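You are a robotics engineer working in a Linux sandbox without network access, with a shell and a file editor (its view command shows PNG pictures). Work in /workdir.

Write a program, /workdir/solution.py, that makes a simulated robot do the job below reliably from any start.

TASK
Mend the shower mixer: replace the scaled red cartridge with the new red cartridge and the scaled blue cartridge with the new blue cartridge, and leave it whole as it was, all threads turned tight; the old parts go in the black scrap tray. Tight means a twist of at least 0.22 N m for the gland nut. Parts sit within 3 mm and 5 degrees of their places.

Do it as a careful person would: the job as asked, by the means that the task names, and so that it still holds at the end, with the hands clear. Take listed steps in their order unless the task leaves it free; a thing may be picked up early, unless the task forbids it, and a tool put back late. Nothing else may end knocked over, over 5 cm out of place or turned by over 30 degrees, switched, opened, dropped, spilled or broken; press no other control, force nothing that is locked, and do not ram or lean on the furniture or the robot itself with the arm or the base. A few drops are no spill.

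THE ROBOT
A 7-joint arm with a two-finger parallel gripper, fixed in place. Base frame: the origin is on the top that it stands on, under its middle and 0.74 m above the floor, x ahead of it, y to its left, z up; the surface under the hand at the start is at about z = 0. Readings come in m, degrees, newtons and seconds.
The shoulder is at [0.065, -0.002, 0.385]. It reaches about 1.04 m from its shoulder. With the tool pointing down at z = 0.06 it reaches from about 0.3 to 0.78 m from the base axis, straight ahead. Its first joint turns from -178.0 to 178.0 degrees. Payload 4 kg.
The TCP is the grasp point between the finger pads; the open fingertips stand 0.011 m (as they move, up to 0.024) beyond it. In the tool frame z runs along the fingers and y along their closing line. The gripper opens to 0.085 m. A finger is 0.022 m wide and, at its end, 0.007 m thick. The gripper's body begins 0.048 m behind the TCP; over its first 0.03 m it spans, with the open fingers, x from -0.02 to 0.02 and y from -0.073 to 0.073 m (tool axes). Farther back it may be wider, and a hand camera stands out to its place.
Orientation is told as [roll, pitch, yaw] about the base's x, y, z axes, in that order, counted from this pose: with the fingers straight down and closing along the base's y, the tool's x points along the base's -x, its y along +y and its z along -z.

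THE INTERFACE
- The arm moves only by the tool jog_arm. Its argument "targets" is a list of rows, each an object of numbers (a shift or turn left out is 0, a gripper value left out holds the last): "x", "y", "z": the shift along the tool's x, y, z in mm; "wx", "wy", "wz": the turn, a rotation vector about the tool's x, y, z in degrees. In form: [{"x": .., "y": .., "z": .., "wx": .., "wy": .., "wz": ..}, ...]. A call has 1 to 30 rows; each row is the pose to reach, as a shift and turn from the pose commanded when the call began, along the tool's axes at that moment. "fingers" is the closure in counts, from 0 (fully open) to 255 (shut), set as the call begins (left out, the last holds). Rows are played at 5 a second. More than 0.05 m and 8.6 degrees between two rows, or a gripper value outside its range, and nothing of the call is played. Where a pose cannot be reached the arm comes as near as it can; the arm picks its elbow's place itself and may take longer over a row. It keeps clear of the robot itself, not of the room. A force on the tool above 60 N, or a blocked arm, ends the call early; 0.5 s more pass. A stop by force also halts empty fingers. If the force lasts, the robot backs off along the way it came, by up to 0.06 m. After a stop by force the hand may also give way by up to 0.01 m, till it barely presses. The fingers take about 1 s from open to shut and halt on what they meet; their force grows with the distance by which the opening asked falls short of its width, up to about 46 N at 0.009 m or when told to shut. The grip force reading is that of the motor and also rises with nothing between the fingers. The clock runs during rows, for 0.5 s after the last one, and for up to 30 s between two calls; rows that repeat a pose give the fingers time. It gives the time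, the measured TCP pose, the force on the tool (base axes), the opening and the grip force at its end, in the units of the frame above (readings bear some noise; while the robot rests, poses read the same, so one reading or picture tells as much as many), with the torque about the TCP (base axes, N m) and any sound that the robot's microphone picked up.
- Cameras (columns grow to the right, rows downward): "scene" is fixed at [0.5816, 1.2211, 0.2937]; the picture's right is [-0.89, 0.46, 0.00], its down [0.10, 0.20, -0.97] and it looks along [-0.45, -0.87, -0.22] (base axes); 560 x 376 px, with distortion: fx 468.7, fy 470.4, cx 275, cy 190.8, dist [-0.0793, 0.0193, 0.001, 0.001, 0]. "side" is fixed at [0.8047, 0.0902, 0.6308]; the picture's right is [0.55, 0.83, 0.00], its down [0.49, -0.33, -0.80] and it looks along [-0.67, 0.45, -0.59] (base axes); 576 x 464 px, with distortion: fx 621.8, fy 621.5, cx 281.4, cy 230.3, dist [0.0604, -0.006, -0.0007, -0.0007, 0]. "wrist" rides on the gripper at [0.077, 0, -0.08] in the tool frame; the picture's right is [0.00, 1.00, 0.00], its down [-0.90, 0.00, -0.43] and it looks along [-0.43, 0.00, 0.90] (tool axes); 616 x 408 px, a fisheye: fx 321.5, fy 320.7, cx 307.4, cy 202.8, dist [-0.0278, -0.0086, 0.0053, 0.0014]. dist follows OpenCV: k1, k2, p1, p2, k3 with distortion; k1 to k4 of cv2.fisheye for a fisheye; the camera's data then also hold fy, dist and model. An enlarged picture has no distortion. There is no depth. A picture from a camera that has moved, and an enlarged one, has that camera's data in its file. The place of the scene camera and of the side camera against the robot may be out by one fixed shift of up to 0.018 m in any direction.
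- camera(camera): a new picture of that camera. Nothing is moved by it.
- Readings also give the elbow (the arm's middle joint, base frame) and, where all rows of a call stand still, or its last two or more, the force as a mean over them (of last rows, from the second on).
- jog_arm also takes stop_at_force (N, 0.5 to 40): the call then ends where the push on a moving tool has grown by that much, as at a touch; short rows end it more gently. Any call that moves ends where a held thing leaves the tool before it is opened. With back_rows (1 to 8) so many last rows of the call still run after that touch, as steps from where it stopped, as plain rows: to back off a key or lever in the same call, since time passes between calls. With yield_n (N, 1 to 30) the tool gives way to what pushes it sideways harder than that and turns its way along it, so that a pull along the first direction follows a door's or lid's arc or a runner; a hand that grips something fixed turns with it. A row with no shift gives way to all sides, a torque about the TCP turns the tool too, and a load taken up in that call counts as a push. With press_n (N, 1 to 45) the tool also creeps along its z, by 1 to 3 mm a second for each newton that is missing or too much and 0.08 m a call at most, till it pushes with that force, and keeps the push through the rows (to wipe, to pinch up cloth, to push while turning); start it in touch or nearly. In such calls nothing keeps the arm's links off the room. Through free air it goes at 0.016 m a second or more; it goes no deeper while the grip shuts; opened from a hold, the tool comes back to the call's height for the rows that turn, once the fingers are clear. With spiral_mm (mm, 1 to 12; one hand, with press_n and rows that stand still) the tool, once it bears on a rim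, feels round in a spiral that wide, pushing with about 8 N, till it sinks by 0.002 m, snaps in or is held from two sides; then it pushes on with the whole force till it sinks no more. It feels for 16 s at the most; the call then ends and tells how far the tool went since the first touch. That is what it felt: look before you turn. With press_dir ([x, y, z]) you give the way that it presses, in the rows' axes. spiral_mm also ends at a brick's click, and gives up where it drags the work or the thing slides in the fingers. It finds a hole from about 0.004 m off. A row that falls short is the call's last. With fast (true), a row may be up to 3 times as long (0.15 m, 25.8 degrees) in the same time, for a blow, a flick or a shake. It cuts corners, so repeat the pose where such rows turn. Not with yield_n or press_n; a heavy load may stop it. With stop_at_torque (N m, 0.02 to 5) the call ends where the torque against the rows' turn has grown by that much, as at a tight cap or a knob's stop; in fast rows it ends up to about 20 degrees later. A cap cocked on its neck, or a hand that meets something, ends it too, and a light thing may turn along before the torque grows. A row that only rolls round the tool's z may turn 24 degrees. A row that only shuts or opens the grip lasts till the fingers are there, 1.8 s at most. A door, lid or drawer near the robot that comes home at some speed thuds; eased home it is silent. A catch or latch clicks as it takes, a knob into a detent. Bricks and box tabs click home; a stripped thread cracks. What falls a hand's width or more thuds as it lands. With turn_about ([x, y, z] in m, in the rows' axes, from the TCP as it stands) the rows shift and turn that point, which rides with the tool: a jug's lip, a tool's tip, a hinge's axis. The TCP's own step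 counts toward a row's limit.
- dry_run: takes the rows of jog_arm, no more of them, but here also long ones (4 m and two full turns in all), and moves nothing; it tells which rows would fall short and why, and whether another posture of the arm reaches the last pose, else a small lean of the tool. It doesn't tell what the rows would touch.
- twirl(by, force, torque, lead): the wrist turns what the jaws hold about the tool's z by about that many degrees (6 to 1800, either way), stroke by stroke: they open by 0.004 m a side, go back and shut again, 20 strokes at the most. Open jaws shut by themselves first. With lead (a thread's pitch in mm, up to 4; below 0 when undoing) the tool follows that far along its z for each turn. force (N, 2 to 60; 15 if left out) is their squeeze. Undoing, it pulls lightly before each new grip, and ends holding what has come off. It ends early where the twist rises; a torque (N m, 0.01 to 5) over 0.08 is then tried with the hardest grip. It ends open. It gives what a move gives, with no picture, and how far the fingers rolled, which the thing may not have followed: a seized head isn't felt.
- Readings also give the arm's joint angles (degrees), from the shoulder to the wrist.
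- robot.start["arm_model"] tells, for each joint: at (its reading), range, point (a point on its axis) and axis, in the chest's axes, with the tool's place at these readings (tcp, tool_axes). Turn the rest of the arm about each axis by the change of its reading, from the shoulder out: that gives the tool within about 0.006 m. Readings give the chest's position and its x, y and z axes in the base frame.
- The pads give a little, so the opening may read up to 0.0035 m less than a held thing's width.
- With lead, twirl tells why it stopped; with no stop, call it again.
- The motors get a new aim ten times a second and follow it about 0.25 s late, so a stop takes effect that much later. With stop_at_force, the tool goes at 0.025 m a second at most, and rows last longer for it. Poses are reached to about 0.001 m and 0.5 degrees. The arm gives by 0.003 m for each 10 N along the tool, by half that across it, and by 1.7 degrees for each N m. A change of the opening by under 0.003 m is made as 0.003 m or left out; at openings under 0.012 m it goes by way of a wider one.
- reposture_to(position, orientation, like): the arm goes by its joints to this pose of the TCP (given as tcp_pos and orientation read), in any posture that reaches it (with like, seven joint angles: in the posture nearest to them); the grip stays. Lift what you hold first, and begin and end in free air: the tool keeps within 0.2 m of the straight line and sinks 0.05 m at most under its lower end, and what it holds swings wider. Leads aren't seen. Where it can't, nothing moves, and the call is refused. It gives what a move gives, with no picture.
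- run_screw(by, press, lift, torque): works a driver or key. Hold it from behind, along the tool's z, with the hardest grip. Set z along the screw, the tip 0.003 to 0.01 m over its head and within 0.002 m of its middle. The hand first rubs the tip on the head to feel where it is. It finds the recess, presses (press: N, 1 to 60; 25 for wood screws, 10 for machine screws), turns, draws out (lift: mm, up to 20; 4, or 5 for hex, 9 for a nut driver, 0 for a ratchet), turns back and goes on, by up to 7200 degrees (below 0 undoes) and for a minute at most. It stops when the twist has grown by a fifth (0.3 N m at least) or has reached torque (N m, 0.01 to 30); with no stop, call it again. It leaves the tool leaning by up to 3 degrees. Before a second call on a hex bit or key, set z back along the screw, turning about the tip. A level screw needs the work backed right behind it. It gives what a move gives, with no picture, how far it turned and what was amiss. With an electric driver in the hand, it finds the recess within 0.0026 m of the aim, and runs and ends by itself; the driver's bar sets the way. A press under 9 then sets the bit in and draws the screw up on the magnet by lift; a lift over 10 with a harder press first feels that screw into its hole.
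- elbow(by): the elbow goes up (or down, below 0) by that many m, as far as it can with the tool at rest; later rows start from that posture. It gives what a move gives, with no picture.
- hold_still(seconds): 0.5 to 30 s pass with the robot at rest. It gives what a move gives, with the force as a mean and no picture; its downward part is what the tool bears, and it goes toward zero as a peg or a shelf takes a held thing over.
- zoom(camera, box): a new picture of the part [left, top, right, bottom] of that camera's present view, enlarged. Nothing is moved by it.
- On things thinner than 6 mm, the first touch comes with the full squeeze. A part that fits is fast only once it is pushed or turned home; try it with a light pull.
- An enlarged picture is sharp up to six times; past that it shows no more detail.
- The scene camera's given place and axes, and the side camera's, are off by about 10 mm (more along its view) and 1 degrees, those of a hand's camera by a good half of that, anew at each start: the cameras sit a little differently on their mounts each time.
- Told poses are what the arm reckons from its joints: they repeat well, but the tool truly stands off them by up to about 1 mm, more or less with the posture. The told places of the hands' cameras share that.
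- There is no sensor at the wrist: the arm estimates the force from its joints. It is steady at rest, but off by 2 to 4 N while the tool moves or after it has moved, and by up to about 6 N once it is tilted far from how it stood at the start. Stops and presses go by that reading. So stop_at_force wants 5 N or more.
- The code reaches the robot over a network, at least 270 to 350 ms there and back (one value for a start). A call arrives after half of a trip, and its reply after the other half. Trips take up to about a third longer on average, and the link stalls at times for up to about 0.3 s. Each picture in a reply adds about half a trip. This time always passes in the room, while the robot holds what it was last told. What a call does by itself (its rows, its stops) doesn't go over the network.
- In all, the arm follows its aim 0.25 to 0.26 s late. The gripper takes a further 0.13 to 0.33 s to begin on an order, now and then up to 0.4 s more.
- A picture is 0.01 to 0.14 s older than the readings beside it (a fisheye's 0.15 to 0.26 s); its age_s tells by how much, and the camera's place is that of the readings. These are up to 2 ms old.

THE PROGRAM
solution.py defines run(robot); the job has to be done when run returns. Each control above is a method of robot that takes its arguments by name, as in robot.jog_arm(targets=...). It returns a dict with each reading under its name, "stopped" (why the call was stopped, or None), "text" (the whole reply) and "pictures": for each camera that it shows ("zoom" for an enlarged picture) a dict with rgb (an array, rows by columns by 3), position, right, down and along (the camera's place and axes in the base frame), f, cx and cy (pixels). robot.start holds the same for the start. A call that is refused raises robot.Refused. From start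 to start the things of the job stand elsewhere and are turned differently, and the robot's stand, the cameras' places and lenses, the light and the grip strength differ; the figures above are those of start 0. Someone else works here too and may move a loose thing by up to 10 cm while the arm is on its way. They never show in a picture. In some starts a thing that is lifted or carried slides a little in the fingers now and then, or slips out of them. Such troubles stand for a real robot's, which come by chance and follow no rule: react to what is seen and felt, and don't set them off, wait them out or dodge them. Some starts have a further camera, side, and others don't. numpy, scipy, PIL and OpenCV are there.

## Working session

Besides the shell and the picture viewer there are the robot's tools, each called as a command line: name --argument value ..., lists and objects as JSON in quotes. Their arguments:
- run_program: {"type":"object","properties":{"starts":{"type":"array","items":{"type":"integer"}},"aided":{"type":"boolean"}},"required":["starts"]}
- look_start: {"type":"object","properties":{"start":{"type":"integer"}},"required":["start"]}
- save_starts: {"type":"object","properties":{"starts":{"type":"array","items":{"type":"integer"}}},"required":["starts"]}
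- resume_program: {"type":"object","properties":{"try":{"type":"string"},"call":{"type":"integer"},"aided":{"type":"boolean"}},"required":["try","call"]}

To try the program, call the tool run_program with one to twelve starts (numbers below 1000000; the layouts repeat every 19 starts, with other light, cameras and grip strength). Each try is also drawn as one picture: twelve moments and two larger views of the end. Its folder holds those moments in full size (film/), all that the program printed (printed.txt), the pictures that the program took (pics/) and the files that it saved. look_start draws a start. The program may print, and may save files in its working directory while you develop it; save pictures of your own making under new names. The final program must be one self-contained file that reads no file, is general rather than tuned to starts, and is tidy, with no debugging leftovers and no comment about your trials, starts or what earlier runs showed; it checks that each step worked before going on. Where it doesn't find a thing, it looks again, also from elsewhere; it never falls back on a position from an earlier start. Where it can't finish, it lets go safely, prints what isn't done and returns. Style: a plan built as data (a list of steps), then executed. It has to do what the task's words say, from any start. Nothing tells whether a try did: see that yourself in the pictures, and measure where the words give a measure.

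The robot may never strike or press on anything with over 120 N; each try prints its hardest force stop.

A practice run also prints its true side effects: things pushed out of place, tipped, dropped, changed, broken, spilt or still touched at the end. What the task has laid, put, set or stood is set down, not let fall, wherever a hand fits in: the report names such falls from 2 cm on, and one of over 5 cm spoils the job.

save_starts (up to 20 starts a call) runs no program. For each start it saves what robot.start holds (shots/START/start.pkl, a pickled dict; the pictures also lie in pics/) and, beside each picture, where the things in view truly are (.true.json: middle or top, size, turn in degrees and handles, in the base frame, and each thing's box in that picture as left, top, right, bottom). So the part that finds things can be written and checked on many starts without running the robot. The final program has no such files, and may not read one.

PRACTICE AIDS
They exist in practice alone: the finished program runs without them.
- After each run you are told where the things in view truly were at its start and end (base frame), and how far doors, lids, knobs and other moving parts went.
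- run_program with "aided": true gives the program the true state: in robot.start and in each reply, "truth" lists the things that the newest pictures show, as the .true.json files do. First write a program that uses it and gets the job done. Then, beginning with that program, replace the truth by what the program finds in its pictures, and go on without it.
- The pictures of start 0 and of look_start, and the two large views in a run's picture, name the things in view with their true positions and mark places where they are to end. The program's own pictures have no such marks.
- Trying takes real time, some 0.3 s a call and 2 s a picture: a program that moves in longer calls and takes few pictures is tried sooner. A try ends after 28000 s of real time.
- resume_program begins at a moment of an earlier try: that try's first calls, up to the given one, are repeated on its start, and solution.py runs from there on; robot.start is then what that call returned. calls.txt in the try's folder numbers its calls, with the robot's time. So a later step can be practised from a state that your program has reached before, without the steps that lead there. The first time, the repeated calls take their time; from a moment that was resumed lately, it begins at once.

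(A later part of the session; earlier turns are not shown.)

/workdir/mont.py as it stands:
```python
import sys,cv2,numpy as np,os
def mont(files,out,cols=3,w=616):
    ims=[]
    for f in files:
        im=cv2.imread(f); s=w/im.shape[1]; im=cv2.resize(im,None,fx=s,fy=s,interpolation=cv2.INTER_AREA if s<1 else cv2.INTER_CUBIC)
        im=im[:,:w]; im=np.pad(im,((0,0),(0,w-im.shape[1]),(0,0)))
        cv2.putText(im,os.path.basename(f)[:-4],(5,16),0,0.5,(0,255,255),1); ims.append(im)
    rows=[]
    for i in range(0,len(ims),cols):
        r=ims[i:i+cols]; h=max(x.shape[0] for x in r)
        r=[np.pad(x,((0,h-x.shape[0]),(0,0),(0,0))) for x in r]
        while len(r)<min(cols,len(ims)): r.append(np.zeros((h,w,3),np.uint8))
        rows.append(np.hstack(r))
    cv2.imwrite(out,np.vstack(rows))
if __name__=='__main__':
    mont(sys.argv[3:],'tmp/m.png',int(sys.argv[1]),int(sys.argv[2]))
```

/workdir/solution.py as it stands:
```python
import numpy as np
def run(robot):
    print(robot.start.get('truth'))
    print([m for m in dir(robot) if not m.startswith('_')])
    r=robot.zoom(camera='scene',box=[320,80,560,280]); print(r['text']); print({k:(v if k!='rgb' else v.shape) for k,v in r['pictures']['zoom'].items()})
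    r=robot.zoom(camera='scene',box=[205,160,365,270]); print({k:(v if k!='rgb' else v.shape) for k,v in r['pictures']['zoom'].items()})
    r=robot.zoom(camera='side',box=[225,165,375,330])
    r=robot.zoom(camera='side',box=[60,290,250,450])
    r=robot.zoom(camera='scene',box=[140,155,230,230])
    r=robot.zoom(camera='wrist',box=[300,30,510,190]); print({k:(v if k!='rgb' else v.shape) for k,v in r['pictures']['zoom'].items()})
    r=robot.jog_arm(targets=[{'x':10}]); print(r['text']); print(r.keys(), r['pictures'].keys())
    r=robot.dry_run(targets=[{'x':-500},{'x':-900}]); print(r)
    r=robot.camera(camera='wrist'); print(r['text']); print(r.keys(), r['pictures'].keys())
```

View /workdir/tmp/m.png

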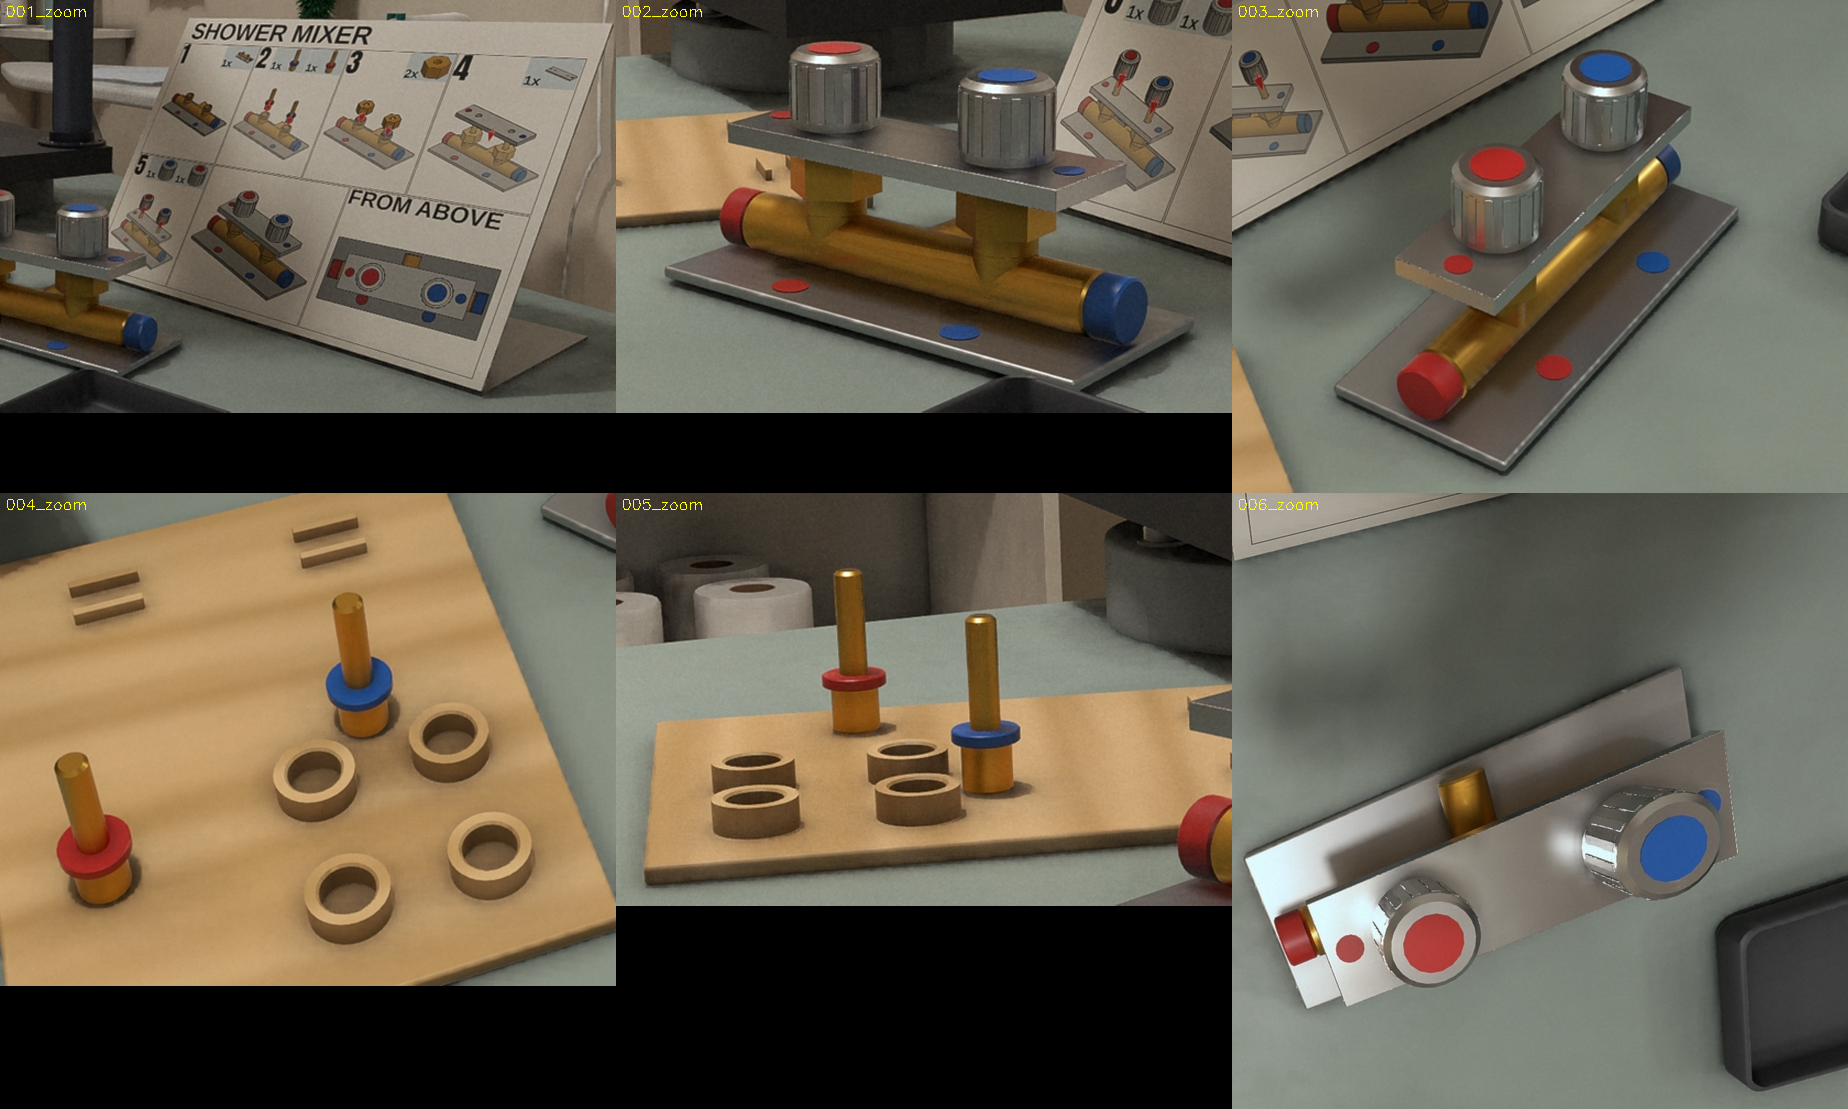

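```bash
cd /workdir; cat > lib0.py <<'EOF'
import numpy as np, cv2
from scipy.spatial.transform import Rotation as Rot
R0=np.diag([-1.,1,-1])
def down(yaw): return Rot.from_euler('z',yaw,degrees=True).as_matrix()@R0
class A:
    def __init__(s,robot):
        s.r=robot; s.take(robot.start); s.truth=robot.start.get('truth')
    def take(s,r):
        s.last=r
        s.p=np.array(r['tcp_pos']); s.R=Rot.from_euler('xyz',r['orientation'],degrees=True).as_matrix()@R0
        return r
    def log(s,tag):
        r=s.last
        print(tag,'t',r['t'],'p',r['tcp_pos'],'o',r['orientation'],'F',r['force'],'T',r['torque'],'gap',r['finger_gap'],'gf',r['grasp_force'],'q7',r['joint angles'][6],'STOP',r['stopped'],{k:v for k,v in r.items() if k not in('stopped','text','t','tcp_pos','orientation','force','torque','finger_gap','grasp_force','joint angles','elbow',"joints allow a turn about the tool's z of",'chest position','chest axes','truth','pictures')})
    def go(s,p=None,R=None,step=0.04,ang=8,tag=None,hold=0,**kw):
        p=s.p if p is None else np.array(p); R=s.R if R is None else R
        while True:
            d=s.R.T@(p-s.p); w=Rot.from_matrix(s.R.T@R).as_rotvec(degrees=True)
            n=int(max(1,np.ceil(np.linalg.norm(d)/step),np.ceil(np.linalg.norm(w)/ang)))
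            rows=[dict(zip(('x','y','z','wx','wy','wz'),map(float,np.r_[d*1000,w]*i/n))) for i in range(1,min(n,30-hold)+1)]
            rows+=rows[-1:]*hold
            s.take(s.r.jog_arm(targets=rows,**kw))
            if n<=30-hold or s.last['stopped']: break
        if tag: s.log(tag)
        return s.last
    def rel(s,d,**kw): return s.go(s.p+np.array(d),**kw)
    def grip(s,mm,tag='grip'):
        c=int(np.clip(round((85-mm)/85*255),0,255))
        s.take(s.r.jog_arm(targets=[{}],fingers=c)); s.log(tag+' %d'%c)
    def pic(s,cam='wrist'):
        r=s.r.camera(camera=cam); s.truth=r.get('truth'); return r['pictures'][cam]
    def zoomat(s,cam,P,half,data=None):
        c=data or s.r.start['pictures'][cam]
        v=np.array([c['right'],c['down'],c['along']])@(np.array(P)-c['position'])
        u=c['f']*v[:2]/v[2]+[c['cx'],c['cy']]; h=half/v[2]*c['f']
        r=s.r.zoom(camera=cam,box=[int(u[0]-h),int(u[1]-h*.7),int(u[0]+h),int(u[1]+h*.7)]); s.truth=r.get('truth'); return r['pictures']['zoom']
    def show(s,*names):
        for t in s.truth or []:
            if any(n in t['name'] for n in names): print('    ',{k:v for k,v in t.items() if k!='box'})
EOF
cat lib0.py > solution.py; cat >> solution.py <<'EOF'
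def run(robot):
    a=A(robot)
    M=np.array([0.2,0.532]); u=np.array([np.cos(np.radians(113)),np.sin(np.radians(113))])
    red=M-.05*u; blue=M+.05*u
    R=down(23)
    park=[np.array([0.33,0.45]),np.array([0.32,0.55])]
    for h,q in zip((red,blue),park):
        a.go([*h,0.2],R,tag='above'); a.go([*h,0.2],R,tag='above')
        a.pic()
        a.go([*h,0.135],R,tag='above'); a.pic()
        a.grip(60)
        a.go([*h,0.11],R,tag='at'); a.pic()
        a.grip(0)
        a.pic()
        for i in range(10):
            a.take(robot.jog_arm(targets=[{'z':-1},{'z':-2},{'z':-2},{'z':-2}])); a.log('pull')
        a.rel([0,0,.04],step=.01,tag='up')
        a.zoomat('scene',[*h,0.11],0.08); a.show('handle','body')
        a.pic()
        a.go([*q,a.p[2]],R,tag='over')
        a.go([*q,0.04],R,tag='low')
        a.go([*q,0.02],R,step=.002,stop_at_force=6,tag='down')
        a.grip(60); a.pic(); a.show('handle')
        a.go([*q,0.18],R,tag='up')
    a.go([*M,0.18],R,tag='above'); a.pic()
    a.zoomat('side',[*M,0.08],0.1)
    R=down(113)
    a.grip(85)
    a.go([*M,0.18],R,tag='above'); a.pic()
    a.go([*M,0.088],R,tag='at'); a.pic()
    a.grip(0)
    for i in range(4):
        a.take(robot.jog_arm(targets=[{'z':-1},{'z':-2},{'z':-2},{'z':-2}])); a.log('pull')
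    a.rel([0,0,.045],step=.01,tag='up'); a.pic(); a.show('plate')
    a.zoomat('scene',[*M,0.08],0.12);a.zoomat('side',[*M,0.08],0.1); a.show('plate','cartr','nut')
EOF
```

```text
(no output)
```

run_program --starts '[0]' --aided true

```text
start 0: the program ran to its end; ended at 104 s after 75 calls; force stops 0; side effects: mixer plate is still touched; picture: runs/004_start0/film.png
truly, at the start (base frame, m): shower mixer body middle [0.2, 0.532, 0.03], turned 113.0 degrees; new red cartridge middle [0.293, 0.158, 0.043], turned -48.0 degrees; new blue cartridge middle [0.274, 0.277, 0.043], turned 155.0 degrees; cover plate middle [0.2, 0.532, 0.076], turned 113.0 degrees; gland nut middle [0.22, 0.486, 0.06], turned 113.0 degrees; red topped handle middle [0.22, 0.486, 0.101], turned 113.0 degrees; gland nut middle [0.181, 0.578, 0.06], turned 113.0 degrees; blue topped handle middle [0.181, 0.578, 0.101], turned 113.0 degrees; black scrap tray top [0.269, 0.758, 0.004], turned 109.0 degrees; cartridge board middle [0.255, 0.239, 0.01], turned 77.0 degrees; mixer leaflet middle [-0.071, 0.587, 0.133], turned 101.0 degrees
truly, at the end (base frame, m): shower mixer body middle [0.2, 0.532, 0.03], turned 113.0 degrees; new red cartridge middle [0.293, 0.158, 0.043], turned -48.0 degrees; new blue cartridge middle [0.274, 0.277, 0.043], turned 155.0 degrees; cover plate middle [0.2, 0.532, 0.129], turned 113.0 degrees; gland nut middle [0.22, 0.486, 0.06], turned 113.0 degrees; red topped handle middle [0.331, 0.449, 0.018], turned 113.0 degrees; gland nut middle [0.181, 0.578, 0.06], turned 113.0 degrees; blue topped handle middle [0.32, 0.549, 0.018], turned 113.0 degrees; scaled red cartridge middle [0.22, 0.486, 0.075], turned 113.0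 degrees; scaled blue cartridge middle [0.181, 0.578, 0.075], turned 113.0 degrees; black scrap tray top [0.269, 0.758, 0.004], turned 109.0 degrees; scrap tray middle [0.269, 0.758, 0.014], turned 109.0 degrees; mixer leaflet middle [-0.071, 0.587, 0.133], turned 101.0 degrees; cartridge board middle [0.255, 0.239, 0.01], turned 77.0 degrees
 175.4 STOP None {}
at t 91.1 p [0.1998, 0.5317, 0.0876] o [0.1, 0.1, 112.8] F [0.8, 0.6, 0.6] T [0.07, 0.14, -0.19] gap 0.0848 gf 0.1 q7 172.2 STOP None {}
grip 255 t 94.0 p [0.2, 0.5316, 0.0878] o [-0.1, 0.1, 112.8] F [1.9, 2.2, 0.4] T [-0.25, 0.31, -0.24] gap 0.056 gf 44.0 q7 172.1 STOP None {'mean force': [0.8, 1.15, 0.41]}
pull t 95.7 p [0.2, 0.5314, 0.0897] o [-0.1, 0.1, 112.8] F [2.0, 1.8, -2.0] T [-0.16, 0.29, -0.2] gap 0.056 gf 44.0 q7 172.1 STOP None {'mean force': [1.95, 1.77, -1.91]}
pull t 97.4 p [0.1999, 0.5313, 0.0914] o [-0.1, 0.1, 112.8] F [2.3, 1.0, -2.0] T [-0.05, 0.36, -0.24] gap 0.056 gf 44.7 q7 172.2 STOP None {'mean force': [2.3, 1.03, -1.88]}
pull t 99.1 p [0.1999, 0.5312, 0.093] o [-0.1, 0.1, 112.8] F [2.1, -0.5, -1.3] T [0.14, 0.31, -0.25] gap 0.056 gf 44.5 q7 172.2 STOP None {'mean force': [2.04, -0.51, -1.29]}
pull t 100.7 p [0.2, 0.5311, 0.0957] o [-0.1, 0.1, 112.8] F [1.1, 0.4, -1.4] T [0.07, 0.14, -0.26] gap 0.056 gf 44.2 q7 172.3 STOP None {'mean force': [1.16, 0.43, -1.46]}
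up t 102.6 p [0.2001, 0.5313, 0.1408] o [-0.1, 0.1, 112.8] F [0.4, 1.2, -1.4] T [-0.18, -0.15, -0.23] gap 0.056 gf 44.5 q7 174.0 STOP None {}
     {'name': 'cover plate', 'centre': [0.2, 0.532, 0.129], 'size': [0.19, 0.056, 0.01], 'yaw': 113.0, 'tilt': 0, 'foot_top_z': [0.124, 0.134]}
     {'name': 'new red cartridge', 'centre': [0.293, 0.158, 0.043], 'size': [0.027, 0.027, 0.07], 'yaw': -48.0, 'tilt': 0, 'foot_top_z': [0.008, 0.078]}
     {'name': 'new blue cartridge', 'centre': [0.274, 0.277, 0.043], 'size': [0.027, 0.027, 0.07], 'yaw': 155.0, 'tilt': 0, 'foot_top_z': [0.008, 0.078]}
     {'name': 'cover plate', 'centre': [0.2, 0.532, 0.129], 'size': [0.19, 0.056, 0.01], 'yaw': 113.0, 'tilt': 0, 'foot_top_z': [0.124, 0.134]}
     {'name': 'gland nut', 'centre': [0.22, 0.486, 0.06], 'size': [0.039, 0.045, 0.022], 'yaw': 113.0, 'tilt': 0, 'foot_top_z': [0.049, 0.071]}
     {'name': 'gland nut', 'centre': [0.181, 0.578, 0.06], 'size': [0.039, 0.045, 0.022], 'yaw': 113.0, 'tilt': 0, 'foot_top_z': [0.049, 0.071]}
     {'name': 'scaled red cartridge', 'centre': [0.22, 0.486, 0.075], 'size': [0.027, 0.027, 0.07], 'yaw': 113.0, 'tilt': 0, 'foot_top_z': [0.04, 0.11]}
     {'name': 'scaled blue cartridge', 'centre': [0.181, 0.578, 0.075], 'size': [0.027, 0.027, 0.07], 'yaw': 113.0, 'tilt': 0, 'foot_top_z': [0.04, 0.11]}
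     {'name': 'cartridge board', 'centre': [0.255, 0.239, 0.01], 'size': [0.22, 0.28, 0.02], 'yaw': 77.0, 'tilt': 0, 'foot_top_z': [0.0, 0.02]}
```

```bash
cd /workdir; cut -c1-210 runs/004_start0/printed.txt | head -62 | sed 's/STOP None//'; python3 mont.py 4 462 $(ls runs/004_start0/pics/*.png | grep -v 000_)
```

```text
above t 1.6 p [0.2196, 0.4868, 0.2] o [-0.3, 0.1, 23.1] F [0.9, 1.3, 0.0] T [-0.24, 0.06, 0.03] gap 0.0852 gf 0.1 q7 124.2  {}
above t 2.6 p [0.2192, 0.4852, 0.2001] o [0.5, -0.1, 23.0] F [-0.5, 1.2, -0.4] T [-0.24, -0.08, -0.02] gap 0.0852 gf 0.0 q7 124.3  {}
above t 4.5 p [0.2202, 0.4856, 0.1345] o [-0.1, -0.1, 22.9] F [0.5, 1.4, -0.6] T [-0.13, -0.02, -0.05] gap 0.0852 gf 0.1 q7 122.4  {}
grip 75 t 6.7 p [0.22, 0.4854, 0.135] o [-0.1, -0.1, 22.9] F [0.6, 1.5, -0.2] T [-0.13, -0.02, -0.06] gap 0.0604 gf 0.1 q7 122.4  {'mean force': [0.63, 1.49, -0.2]}
at t 7.8 p [0.2193, 0.4864, 0.1101] o [-0.1, -0.1, 23.0] F [-0.5, 0.6, 0.4] T [-0.12, -0.18, -0.15] gap 0.0604 gf 0.0 q7 121.6  {}
grip 255 t 10.8 p [0.219, 0.4867, 0.1105] o [0.0, 0.1, 23.0] F [-2.9, 0.8, -0.9] T [0.06, -0.28, -0.16] gap 0.042 gf 45.3 q7 121.9  {'mean force': [-1.74, 0.54, -0.24]}
pull t 13.1 p [0.219, 0.4867, 0.1105] o [0.0, 0.2, 23.0] F [-2.6, 1.6, -2.9] T [0.07, -0.26, -0.15] gap 0.042 gf 45.0 q7 121.9  {'mean force': [-2.61, 1.56, -2.85]}
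pull t 14.7 p [0.219, 0.4867, 0.1105] o [0.0, 0.2, 23.0] F [-2.2, 2.9, -6.7] T [0.1, -0.28, -0.15] gap 0.042 gf 44.5 q7 121.9  {'mean force': [-2.19, 2.87, -6.7]}
pull t 16.4 p [0.2191, 0.4861, 0.1153] o [-0.1, 0.2, 23.0] F [-0.7, 1.9, -0.7] T [-0.22, -0.25, -0.23] gap 0.042 gf 44.3 q7 123.4  {'mean force': [-0.78, 2.05, -0.6], 'heard': 'pop'}
pull t 18.1 p [0.2191, 0.486, 0.1175] o [0.0, 0.2, 23.0] F [-0.2, 0.7, -1.6] T [-0.06, -0.18, -0.25] gap 0.042 gf 44.0 q7 123.4  {'mean force': [-0.23, 0.72, -1.58]}
pull t 19.8 p [0.2192, 0.4861, 0.1204] o [0.0, 0.1, 23.0] F [1.6, 1.6, 0.7] T [-0.08, 0.03, -0.23] gap 0.042 gf 44.5 q7 123.4  {'mean force': [1.13, 1.33, 0.48]}
pull t 21.4 p [0.2196, 0.4866, 0.1223] o [0.0, 0.2, 23.0] F [1.6, -0.1, 0.8] T [0.1, 0.01, -0.2] gap 0.042 gf 45.4 q7 123.4  {'mean force': [1.5, 0.22, 0.69]}
pull t 23.1 p [0.2194, 0.4867, 0.124] o [0.0, 0.2, 23.0] F [1.6, 1.4, 0.3] T [-0.13, 0.09, -0.2] gap 0.042 gf 45.0 q7 123.4  {'mean force': [1.65, 1.18, 0.28]}
pull t 24.8 p [0.2193, 0.4862, 0.126] o [0.0, 0.2, 23.0] F [0.1, 0.5, -0.4] T [0.01, -0.15, -0.21] gap 0.042 gf 44.0 q7 123.4  {'mean force': [0.17, 0.56, -0.44]}
pull t 26.4 p [0.2194, 0.4859, 0.1276] o [0.0, 0.2, 23.0] F [0.9, 1.3, 1.1] T [-0.16, -0.03, -0.1] gap 0.042 gf 45.2 q7 123.4  {'mean force': [0.81, 1.3, 1.13]}
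pull t 28.1 p [0.2194, 0.4858, 0.1293] o [0.0, 0.2, 23.0] F [-0.1, 1.7, 0.2] T [-0.23, -0.1, -0.05] gap 0.042 gf 44.8 q7 123.4  {'mean force': [-0.07, 1.67, 0.3]}
up t 29.8 p [0.2195, 0.4859, 0.1702] o [0.0, 0.2, 22.9] F [-0.5, 1.6, -4.2] T [-0.19, -0.05, -0.26] gap 0.042 gf 44.4 q7 123.7  {}
     {'name': 'shower mixer body', 'centre': [0.2, 0.532, 0.03], 'size': [0.24, 0.1, 0.06], 'yaw': 113.0, 'tilt': 0, 'foot_top_z': [0.0, 0.06]}
     {'name': 'red topped handle', 'centre': [0.22, 0.486, 0.16], 'size': [0.042, 0.042, 0.036], 'yaw': 113.0, 'tilt': 0, 'foot_top_z': [0.142, 0.178]}
     {'name': 'blue topped handle', 'centre': [0.181, 0.578, 0.101], 'size': [0.042, 0.042, 0.036], 'yaw': 113.0, 'tilt': 0, 'foot_top_z': [0.083, 0.119]}
over t 32.5 p [0.3301, 0.4504, 0.1697] o [-0.2, 0.0, 23.0] F [-2.1, 2.0, -0.6] T [-0.29, -0.41, -0.08] gap 0.042 gf 44.2 q7 136.0  {}
low t 34.1 p [0.3295, 0.4507, 0.0401] o [0.1, -0.1, 23.1] F [-1.9, 1.8, -1.6] T [-0.17, -0.35, 0.01] gap 0.042 gf 44.3 q7 133.7  {}
down t 37.0 p [0.3311, 0.4498, 0.028] o [0.2, 0.0, 23.0] F [0.0, 1.4, 0.4] T [-0.28, 0.04, -0.05] gap 0.042 gf 44.7 q7 133.6 STOP stopped in row 10: the force on the tool changed by as much as was asked; the co
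grip 75 t 38.7 p [0.3311, 0.4498, 0.0279] o [0.2, 0.0, 23.0] F [0.4, 1.6, -0.2] T [-0.26, 0.03, -0.04] gap 0.06 gf 0.0 q7 133.6  {'mean force': [0.31, 1.56, -0.1]}
     {'name': 'red topped handle', 'centre': [0.331, 0.449, 0.018], 'size': [0.042, 0.042, 0.036], 'yaw': 113.0, 'tilt': 0, 'foot_top_z': [0.0, 0.036]}
     {'name': 'blue topped handle', 'centre': [0.181, 0.578, 0.101], 'size': [0.042, 0.042, 0.036], 'yaw': 113.0, 'tilt': 0, 'foot_top_z': [0.083, 0.119]}
up t 40.8 p [0.3288, 0.4502, 0.1801] o [0.1, 0.0, 23.0] F [0.9, 0.7, -1.1] T [-0.16, 0.1, -0.06] gap 0.06 gf 0.1 q7 135.4  {}
above t 42.8 p [0.1805, 0.579, 0.199] o [-0.3, 0.0, 22.9] F [-1.5, 1.0, -1.5] T [-0.01, -0.36, -0.14] gap 0.06 gf 0.0 q7 118.4  {}
above t 43.8 p [0.1813, 0.5774, 0.2002] o [-0.1, 0.1, 23.0] F [0.3, 1.1, -0.9] T [0.01, -0.11, -0.26] gap 0.06 gf 0.0 q7 118.6  {}
above t 45.7 p [0.18, 0.5788, 0.1347] o [0.0, -0.1, 23.0] F [-1.3, 1.6, 1.5] T [-0.32, -0.21, -0.16] gap 0.06 gf 0.0 q7 117.3  {}
grip 75 t 47.3 p [0.18, 0.5784, 0.1346] o [0.0, -0.1, 22.9] F [-1.4, 1.7, 1.5] T [-0.33, -0.23, -0.15] gap 0.06 gf 0.1 q7 117.3  {'mean force': [-1.44, 1.74, 1.49]}
at t 48.4 p [0.1808, 0.5781, 0.1109] o [0.0, -0.1, 22.9] F [0.3, 2.7, 0.3] T [-0.42, -0.3, -0.1] gap 0.06 gf 0.1 q7 116.9  {}
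grip 255 t 51.1 p [0.1803, 0.5786, 0.1108] o [0.1, -0.2, 22.9] F [1.3, 3.5, 3.6] T [-0.17, -0.22, -0.13] gap 0.042 gf 43.7 q7 116.9  {'mean force': [0.85, 2.8, 2.51]}
pull t 53.5 p [0.1803, 0.5785, 0.1108] o [0.1, -0.2, 22.9] F [1.5, 4.8, 0.3] T [-0.13, -0.24, -0.13] gap 0.042 gf 44.2 q7 116.9  {'mean force': [1.48, 4.88, 0.25]}
pull t 55.1 p [0.1802, 0.5781, 0.1135] o [0.3, -0.2, 23.0] F [0.8, 3.3, -0.5] T [0.0, -0.01, -0.18] gap 0.042 gf 43.7 q7 116.9  {'mean force': [1.06, 3.09, 0.04], 'heard': 'pop'}
pull t 56.8 p [0.1804, 0.5778, 0.1158] o [0.1, -0.2, 22.9] F [0.5, 1.1, -0.4] T [-0.07, -0.12, -0.19] gap 0.042 gf 44.2 q7 116.9  {'mean force': [0.48, 1.4, -0.53]}
pull t 58.4 p [0.1804, 0.5778, 0.1179] o [0.2, -0.2, 23.0] F [0.9, 2.0, -2.0] T [-0.18, 0.03, -0.21] gap 0.042 gf 44.2 q7 116.9  {'mean force': [0.92, 2.02, -2.09]}
pull t 60.1 p [0.1804, 0.5778, 0.1195] o [0.2, -0.2, 22.9] F [0.9, 1.5, -2.4] T [-0.06, 0.04, -0.22] gap 0.042 gf 44.7 q7 116.9  {'mean force': [0.91, 1.56, -2.41]}
pull t 61.7 p [0.1803, 0.5778, 0.122] o [0.2, -0.2, 23.0] F [0.9, 2.5, -0.8] T [-0.09, 0.06, -0.22] gap 0.042 gf 43.5 q7 116.9  {'mean force': [1.82, 1.76, -0.36]}
pull t 63.4 p [0.1803, 0.5777, 0.1243] o [0.2, -0.2, 22.9] F [1.1, 1.2, -1.9] T [0.0, 0.1, -0.26] gap 0.042 gf 44.1 q7 116.9  {'mean force': [0.93, 1.48, -1.68]}
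pull t 65.1 p [0.1802, 0.5777, 0.1261] o [0.2, -0.2, 23.0] F [1.1, 1.5, -1.2] T [-0.02, 0.12, -0.2] gap 0.042 gf 44.2 q7 116.9  {'mean force': [1.17, 1.39, -1.16]}
pull t 66.8 p [0.1804, 0.5777, 0.1277] o [0.2, -0.2, 23.0] F [1.8, 1.4, -0.8] T [-0.1, 0.21, -0.25] gap 0.042 gf 44.4 q7 116.9  {'mean force': [1.8, 1.47, -0.78]}
pull t 68.4 p [0.1802, 0.5776, 0.1297] o [0.2, -0.2, 23.0] F [0.6, 0.9, -0.7] T [-0.03, -0.02, -0.24] gap 0.042 gf 43.9 q7 116.9  {'mean force': [0.6, 0.89, -0.65]}
up t 70.3 p [0.1805, 0.5783, 0.1701] o [0.2, -0.2, 22.9] F [0.9, 2.2, -4.4] T [-0.36, 0.11, -0.19] gap 0.042 gf 44.4 q7 118.0  {}
     {'name': 'shower mixer body', 'centre': [0.2, 0.532, 0.03], 'size': [0.24, 0.1, 0.06], 'yaw': 113.0, 'tilt': 0, 'foot_top_z': [0.0, 0.06]}
     {'name': 'red topped handle', 'centre': [0.331, 0.449, 0.018], 'size': [0.042, 0.042, 0.036], 'yaw': 113.0, 'tilt': 0, 'foot_top_z': [0.0, 0.036]}
     {'name': 'blue topped handle', 'centre': [0.181, 0.578, 0.16], 'size': [0.042, 0.042, 0.036], 'yaw': 113.0, 'tilt': 0, 'foot_top_z': [0.142, 0.178]}
over t 73.2 p [0.3206, 0.5503, 0.1701] o [0.1, 0.0, 23.0] F [-1.3, 2.8, -1.9] T [-0.33, -0.17, -0.09] gap 0.042 gf 44.2 q7 131.8  {}
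low t 74.9 p [0.32, 0.5498, 0.0396] o [-0.1, 0.2, 23.5] F [0.3, 0.4, -1.0] T [0.09, -0.12, -0.09] gap 0.042 gf 43.5 q7 130.3  {}
down t 77.5 p [0.3194, 0.5497, 0.0282] o [0.0, 0.1, 23.0] F [0.0, -0.9, 1.8] T [0.19, -0.2, -0.02] gap 0.042 gf 43.9 q7 131.0 STOP stopped in row 9: the force on the tool changed by as much as was asked; the co
grip 75 t 79.0 p [0.3194, 0.5497, 0.0281] o [0.0, 0.1, 23.0] F [0.2, -0.8, 1.6] T [0.19, -0.21, -0.02] gap 0.06 gf 0.0 q7 131.0  {'mean force': [0.12, -0.8, 1.7]}
     {'name': 'red topped handle', 'centre': [0.331, 0.449, 0.018], 'size': [0.042, 0.042, 0.036], 'yaw': 113.0, 'tilt': 0, 'foot_top_z': [0.0, 0.036]}
     {'name': 'blue topped handle', 'centre': [0.32, 0.549, 0.018], 'size': [0.042, 0.042, 0.036], 'yaw': 113.0, 'tilt': 0, 'foot_top_z': [0.0, 0.036]}
up t 81.3 p [0.3193, 0.5492, 0.1799] o [0.0, 0.2, 23.0] F [0.3, -0.6, -1.6] T [0.19, -0.04, -0.13] gap 0.06 gf 0.0 q7 132.4  {}
above t 83.0 p [0.2, 0.5332, 0.1799] o [-0.3, -0.4, 22.9] F [0.9, 0.3, 0.5] T [0.14, 0.02, -0.13] gap 0.06 gf 0.0 q7 119.5  {}
grip 0 t 85.7 p [0.2003, 0.5332, 0.1795] o [-0.3, -0.2, 23.0] F [0.2, 0.6, -0.1] T [0.08, -0.07, -0.19] gap 0.0848 gf 0.1 q7 119.7  {'mean force': [0.17, 0.61, -0.04]}
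above t 89.1 p [0.2001, 0.5323, 0.1803] o [-0.1, -0.3, 112.9] F [-0.1, -0.3, 0.9] T [0.03, -0.03, -0.09] gap 0.0848 gf 0.0 q7 175.4  {}
at t 91.1 p [0.1998, 0.5317, 0.0876] o [0.1, 0.1, 112.8] F [0.8, 0.6, 0.6] T [0.07, 0.14, -0.19] gap 0.0848 gf 0.1 q7 172.2  {}
grip 255 t 94.0 p [0.2, 0.5316, 0.0878] o [-0.1, 0.1, 112.8] F [1.9, 2.2, 0.4] T [-0.25, 0.31, -0.24] gap 0.056 gf 44.0 q7 172.1  {'mean force': [0.8, 1.15, 0.41]}
pull t 95.7 p [0.2, 0.5314, 0.0897] o [-0.1, 0.1, 112.8] F [2.0, 1.8, -2.0] T [-0.16, 0.29, -0.2] gap 0.056 gf 44.0 q7 172.1  {'mean force': [1.95, 1.77, -1.91]}
pull t 97.4 p [0.1999, 0.5313, 0.0914] o [-0.1, 0.1, 112.8] F [2.3, 1.0, -2.0] T [-0.05, 0.36, -0.24] gap 0.056 gf 44.7 q7 172.2  {'mean force': [2.3, 1.03, -1.88]}
pull t 99.1 p [0.1999, 0.5312, 0.093] o [-0.1, 0.1, 112.8] F [2.1, -0.5, -1.3] T [0.14, 0.31, -0.25] gap 0.056 gf 44.5 q7 172.2  {'mean force': [2.04, -0.51, -1.29]}
```

View /workdir/tmp/m.png

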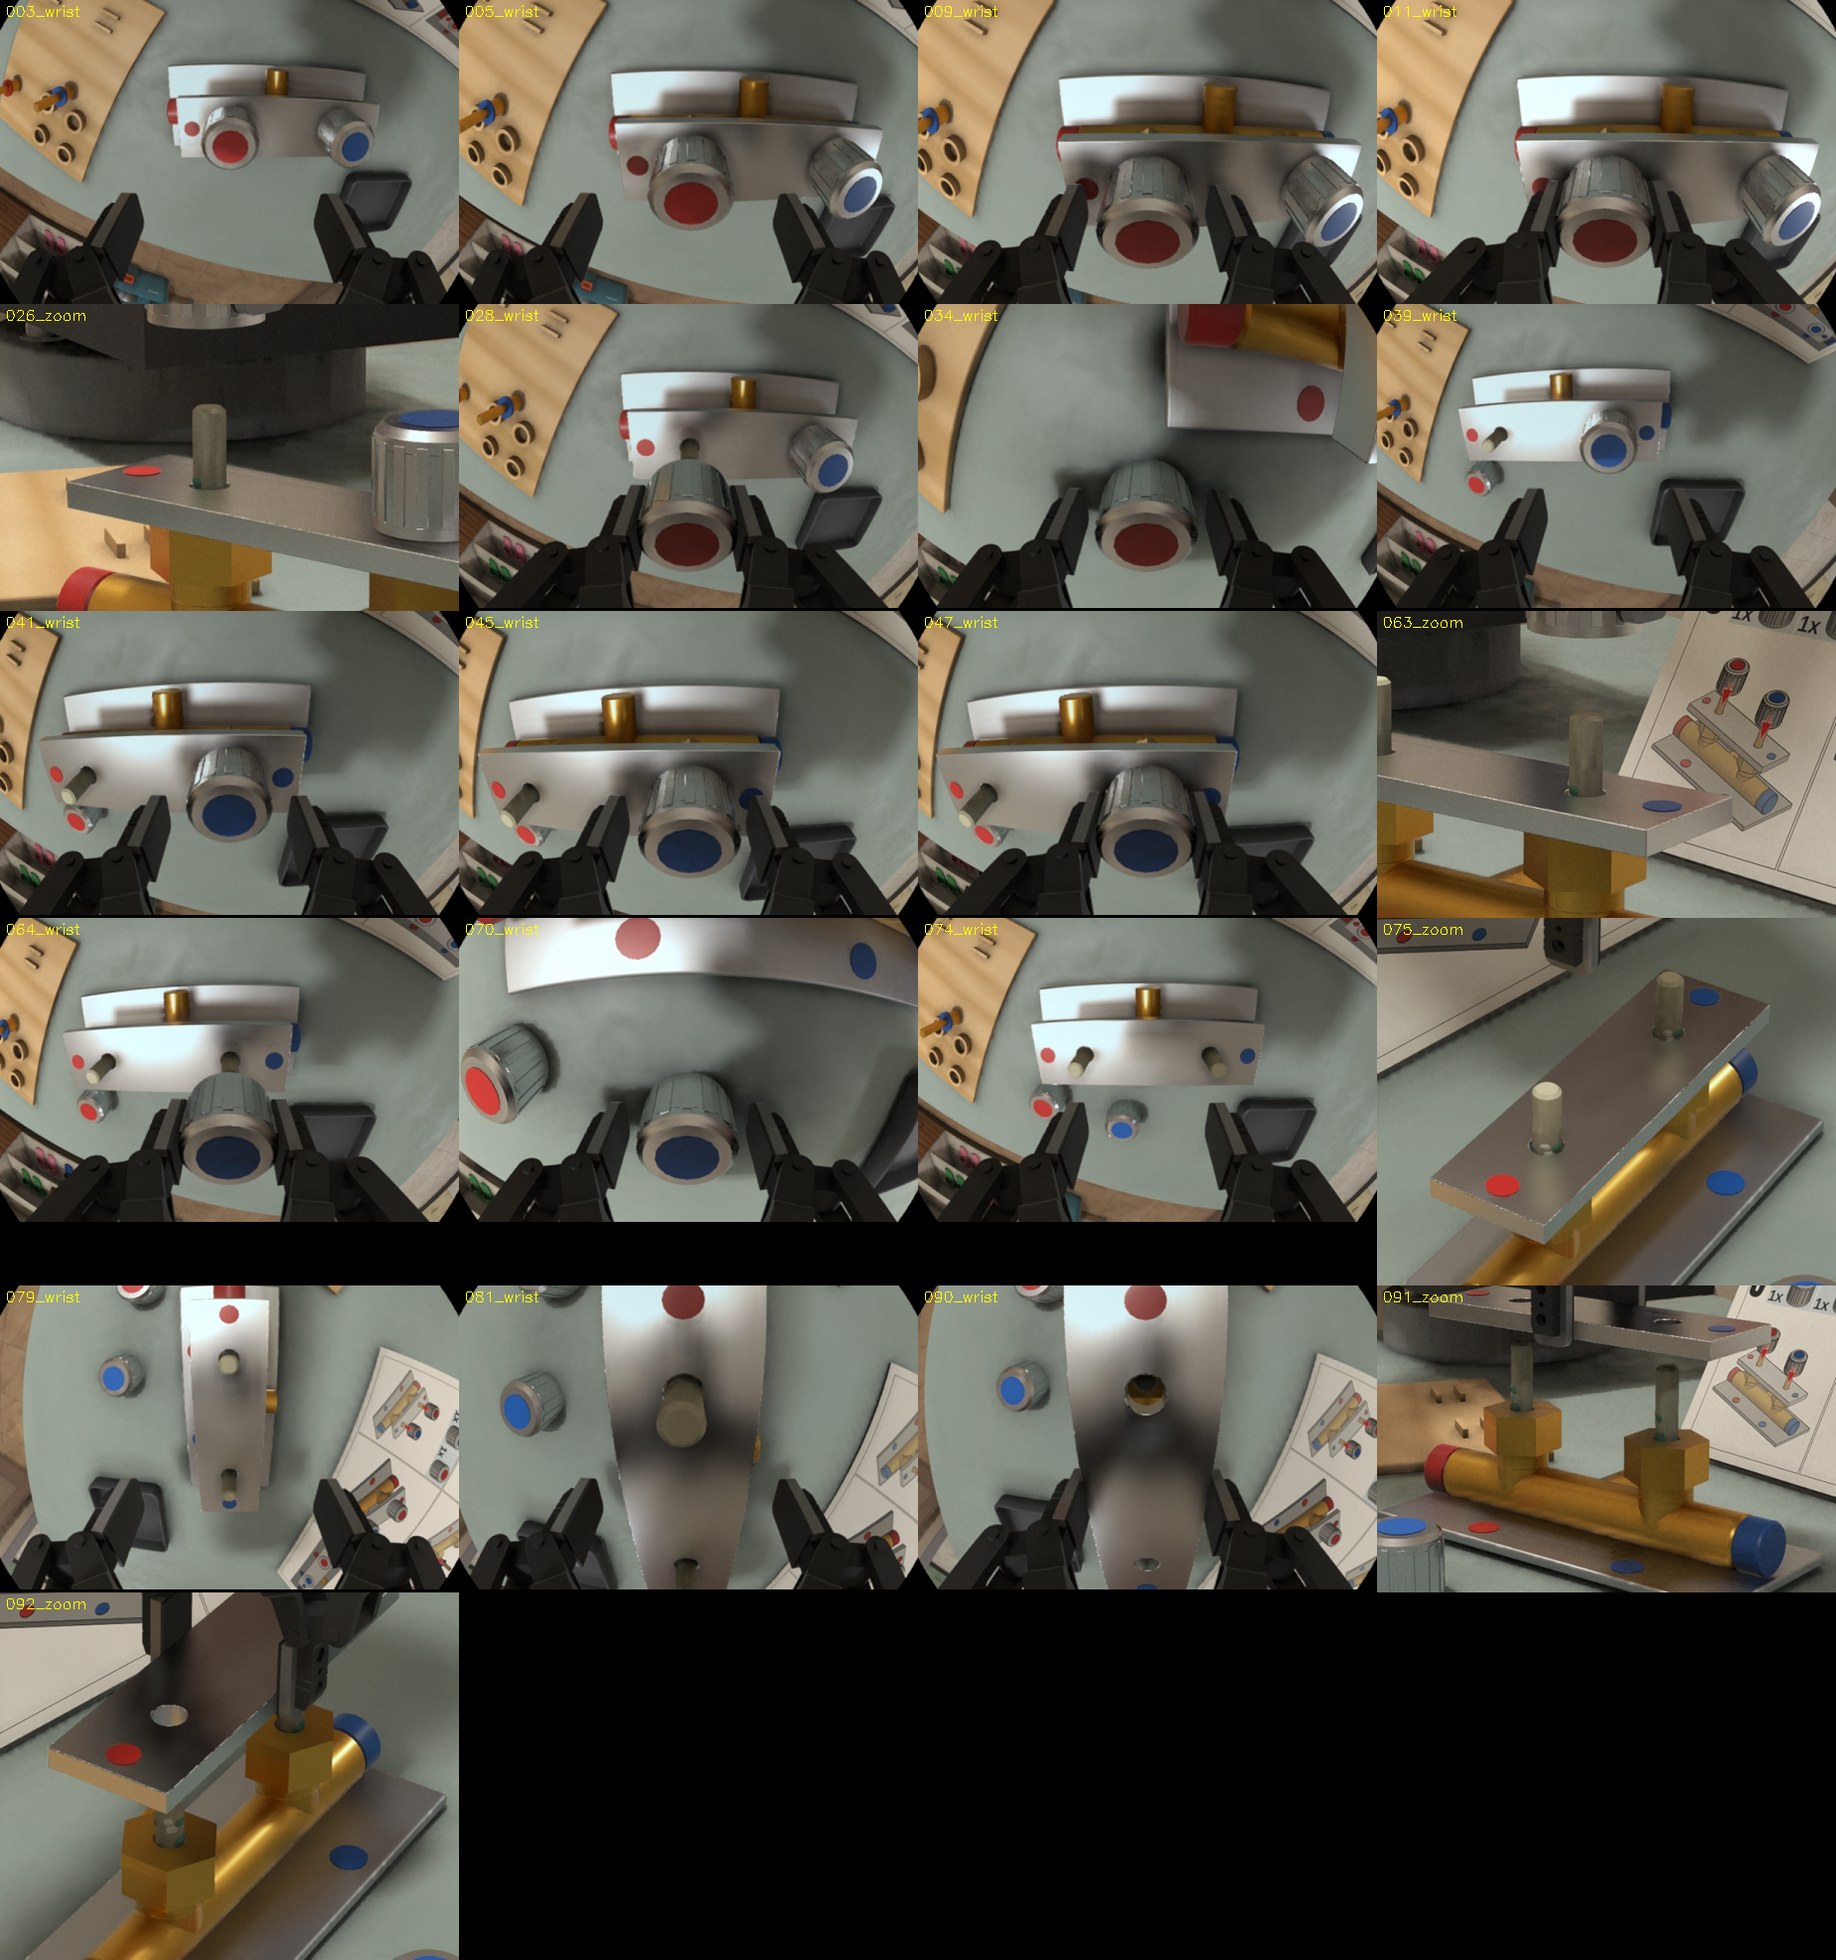

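```bash
cd /workdir; tail -5 runs/004_start0/calls.txt; grep -m1 STOP.stopped runs/004_start0/printed.txt
cat lib0.py > solution.py; cat >> solution.py <<'EOF'
CAM={'scene':{"position": [0.5816, 1.2211, 0.2937], "right": [-0.8884, 0.459, 0.0], "down": [0.1027, 0.1989, -0.9746], "along": [-0.4474, -0.8659, -0.2238], "f": 468.7, "cx": 275.0, "cy": 190.8},'side':{"position": [0.8047, 0.0902, 0.6308], "right": [0.5543, 0.8323, 0.0], "down": [0.4941, -0.329, -0.8047], "along": [-0.6698, 0.446, -0.5937], "f": 621.8, "cx": 281.4, "cy": 230.3}}
def run(robot):
    a=A(robot)
    def Z(c,P,h): a.zoomat(c,P,h,CAM[c])
    M=np.array([0.2,0.532]); u=np.array([np.cos(np.radians(113)),np.sin(np.radians(113))])
    red=M-.05*u; blue=M+.05*u
    R=down(90)
    a.go([0.39,0.55,0.14],R,tag='over')
    a.go([0.39,0.55,0.035],R,tag='low')
    a.go([0.39,0.55,0.01],R,step=.002,stop_at_force=6,tag='down'); print(a.last['text'])
    a.grip(85); a.pic(); a.show('plate')
    a.go([0.39,0.55,0.16],R,tag='up')
    for h,q,yaw in zip((red,blue),([0.30,0.38],[0.31,0.65]),(23,83)):
        R=down(yaw)
        a.go([*h,0.16],R,tag='above'); a.pic()
        a.grip(60)
        a.go([*h,0.075],R,tag='at'); a.pic()
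        a.grip(0); a.pic(); a.show('nut')
        if yaw==23:
            for k in range(6):
                a.take(robot.jog_arm(targets=[{'wz':-2.5},{'wz':-5},{'wz':-5},{'wz':-5}])); a.log('turn')
            a.pic(); a.show('nut','body')
        for k in range(4):
            a.take(robot.twirl(by=-720,force=40,lead=-2)); a.log('twirl'); print(a.last['text'].split('\n')[0]); a.pic(); a.show('nut')
            if a.last['grasp_force']>5: break
        Z('scene',[*h,.07],.05)
        if a.last['grasp_force']<5: return
        a.go([*a.p[:2],0.15],step=.005,tag='up'); a.pic(); Z('scene',[*h,.09],.08); Z('side',[*h,.07],.05); a.show('nut','scaled')
        a.go([*q,0.15],down(60),tag='over')
        a.go([*q,0.035],tag='low')
        a.go([*q,0.01],step=.002,stop_at_force=6,tag='down')
        a.grip(60); a.pic(); a.show('nut')
        a.go([*q,0.16],tag='up')
EOF
```

```text
71 100.7 s jog_arm
72 102.6 s jog_arm
73 103.0 s camera
74 103.5 s zoom
75 104.0 s zoom
down t 37.0 p [0.3311, 0.4498, 0.028] o [0.2, 0.0, 23.0] F [0.0, 1.4, 0.4] T [-0.28, 0.04, -0.05] gap 0.042 gf 44.7 q7 133.6 STOP stopped in row 10: the force on the tool changed by as much as was asked; the commanded pose now lies on the row's line, as far along as the tool got {'stopped in row 10': "the force on the tool changed by as much as was asked; the commanded pose now lies on the row's line, as far along as the tool got"}
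```

resume_program --try "runs/004_start0" --call 72 --aided true

```text
start 0: the program ran to its end; ended at 314 s after 30 calls; force stops 0; side effects: none; picture: runs/005_start0/film.png
truly, at the start (base frame, m): shower mixer body middle [0.2, 0.532, 0.03], turned 113.0 degrees; new red cartridge middle [0.293, 0.158, 0.043], turned -48.0 degrees; new blue cartridge middle [0.274, 0.277, 0.043], turned 155.0 degrees; cover plate middle [0.2, 0.532, 0.076], turned 113.0 degrees; gland nut middle [0.22, 0.486, 0.06], turned 113.0 degrees; red topped handle middle [0.22, 0.486, 0.101], turned 113.0 degrees; gland nut middle [0.181, 0.578, 0.06], turned 113.0 degrees; blue topped handle middle [0.181, 0.578, 0.101], turned 113.0 degrees; black scrap tray top [0.269, 0.758, 0.004], turned 109.0 degrees; cartridge board middle [0.255, 0.239, 0.01], turned 77.0 degrees; mixer leaflet middle [-0.071, 0.587, 0.133], turned 101.0 degrees
truly, at the end (base frame, m): shower mixer body middle [0.176, 0.503, 0.03], turned 161.0 degrees; new red cartridge middle [0.293, 0.158, 0.043], turned -48.0 degrees; new blue cartridge middle [0.274, 0.277, 0.043], turned 155.0 degrees; cover plate middle [0.393, 0.546, 0.005], turned 90.0 degrees; gland nut middle [0.223, 0.487, 0.066], turned -129.0 degrees; red topped handle middle [0.331, 0.449, 0.018], turned 113.0 degrees; gland nut middle [0.128, 0.519, 0.06], turned 162.0 degrees; blue topped handle middle [0.312, 0.549, 0.018], turned 113.0 degrees; scaled red cartridge middle [0.223, 0.487, 0.075], turned 162.0 degrees; scaled blue cartridge middle [0.128, 0.519, 0.075], turned 161.0 degrees; black scrap tray top [0.269, 0.758, 0.004], turned 109.0 degrees; cartridge board middle [0.255, 0.239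, 0.01], turned 77.0 degrees; scrap tray middle [0.269, 0.758, 0.014], turned 109.0 degrees; mixer leaflet middle [-0.071, 0.587, 0.133], turned 101.0 degrees
e': 'gland nut', 'centre': [0.22, 0.486, 0.06], 'size': [0.039, 0.045, 0.022], 'yaw': 143.0, 'tilt': 0, 'foot_top_z': [0.049, 0.071]}
     {'name': 'gland nut', 'centre': [0.181, 0.578, 0.06], 'size': [0.039, 0.045, 0.022], 'yaw': 113.0, 'tilt': 0, 'foot_top_z': [0.049, 0.071]}
twirl t 211.7 p [0.2194, 0.488, 0.0787] o [-0.2, 0.5, 53.3] F [-0.1, 1.0, 0.1] T [0.08, -0.15, -0.19] gap 0.0584 gf 0.1 q7 115.4 STOP None {'mean force': [-0.17, 1.03, 0.11], 'fingers rolled': -720.0, 'strokes': 5}
t: 211.7
     {'name': 'gland nut', 'centre': [0.219, 0.487, 0.064], 'size': [0.039, 0.045, 0.022], 'yaw': 143.0, 'tilt': 0, 'foot_top_z': [0.053, 0.075]}
     {'name': 'gland nut', 'centre': [0.18, 0.579, 0.06], 'size': [0.039, 0.045, 0.022], 'yaw': 113.0, 'tilt': 0, 'foot_top_z': [0.049, 0.071]}
twirl t 282.9 p [0.2224, 0.4888, 0.0815] o [-0.1, -0.5, -66.6] F [-0.7, 0.8, -0.7] T [-0.19, -0.06, -0.18] gap 0.0584 gf 0.0 q7 18.9 STOP it turns too hard, or the strokes slip, at about 1.56 N m {'mean force': [-1.07, 0.74, -0.61], 'fingers rolled': -418.0, 'strokes': 6}
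t: 282.9
     {'name': 'gland nut', 'centre': [0.221, 0.488, 0.066], 'size': [0.039, 0.045, 0.022], 'yaw': -157.0, 'tilt': 0, 'foot_top_z': [0.055, 0.077]}
     {'name': 'gland nut', 'centre': [0.15, 0.558, 0.06], 'size': [0.039, 0.045, 0.022], 'yaw': 135.0, 'tilt': 0, 'foot_top_z': [0.049, 0.071]}
twirl t 297.5 p [0.222, 0.4886, 0.0819] o [-0.2, -0.6, -56.8] F [2.4, 1.8, -0.1] T [-0.15, 0.26, -0.09] gap 0.0584 gf 0.0 q7 26.5 STOP it turns too hard, or the strokes slip, at about 1.58 N m {'mean force': [1.55, 0.64, -0.28], 'fingers rolled': -6.0, 'strokes': 2}
t: 297.5
     {'name': 'gland nut', 'centre': [0.222, 0.487, 0.066], 'size': [0.039, 0.045, 0.022], 'yaw': -147.0, 'tilt': 0, 'foot_top_z': [0.055, 0.077]}
     {'name': 'gland nut', 'centre': [0.14, 0.544, 0.06], 'size': [0.039, 0.045, 0.022], 'yaw': 145.0, 'tilt': 0, 'foot_top_z': [0.049, 0.071]}
twirl t 312.4 p [0.2217, 0.4897, 0.0818] o [-0.1, -0.7, -38.2] F [1.0, 1.9, 1.1] T [-0.17, 0.0, -0.15] gap 0.0584 gf 0.0 q7 40.9 STOP it turns too hard, or the strokes slip, at about 1.56 N m {'mean force': [0.96, 1.42, 1.01], 'fingers rolled': -14.0, 'strokes': 2}
t: 312.4
     {'name': 'gland nut', 'centre': [0.223, 0.487, 0.066], 'size': [0.039, 0.045, 0.022], 'yaw': -129.0, 'tilt': 0, 'foot_top_z': [0.055, 0.077]}
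     {'name': 'gland nut', 'centre': [0.128, 0.519, 0.06], 'size': [0.039, 0.045, 0.022], 'yaw': 162.0, 'tilt': 0, 'foot_top_z': [0.049, 0.071]}
```

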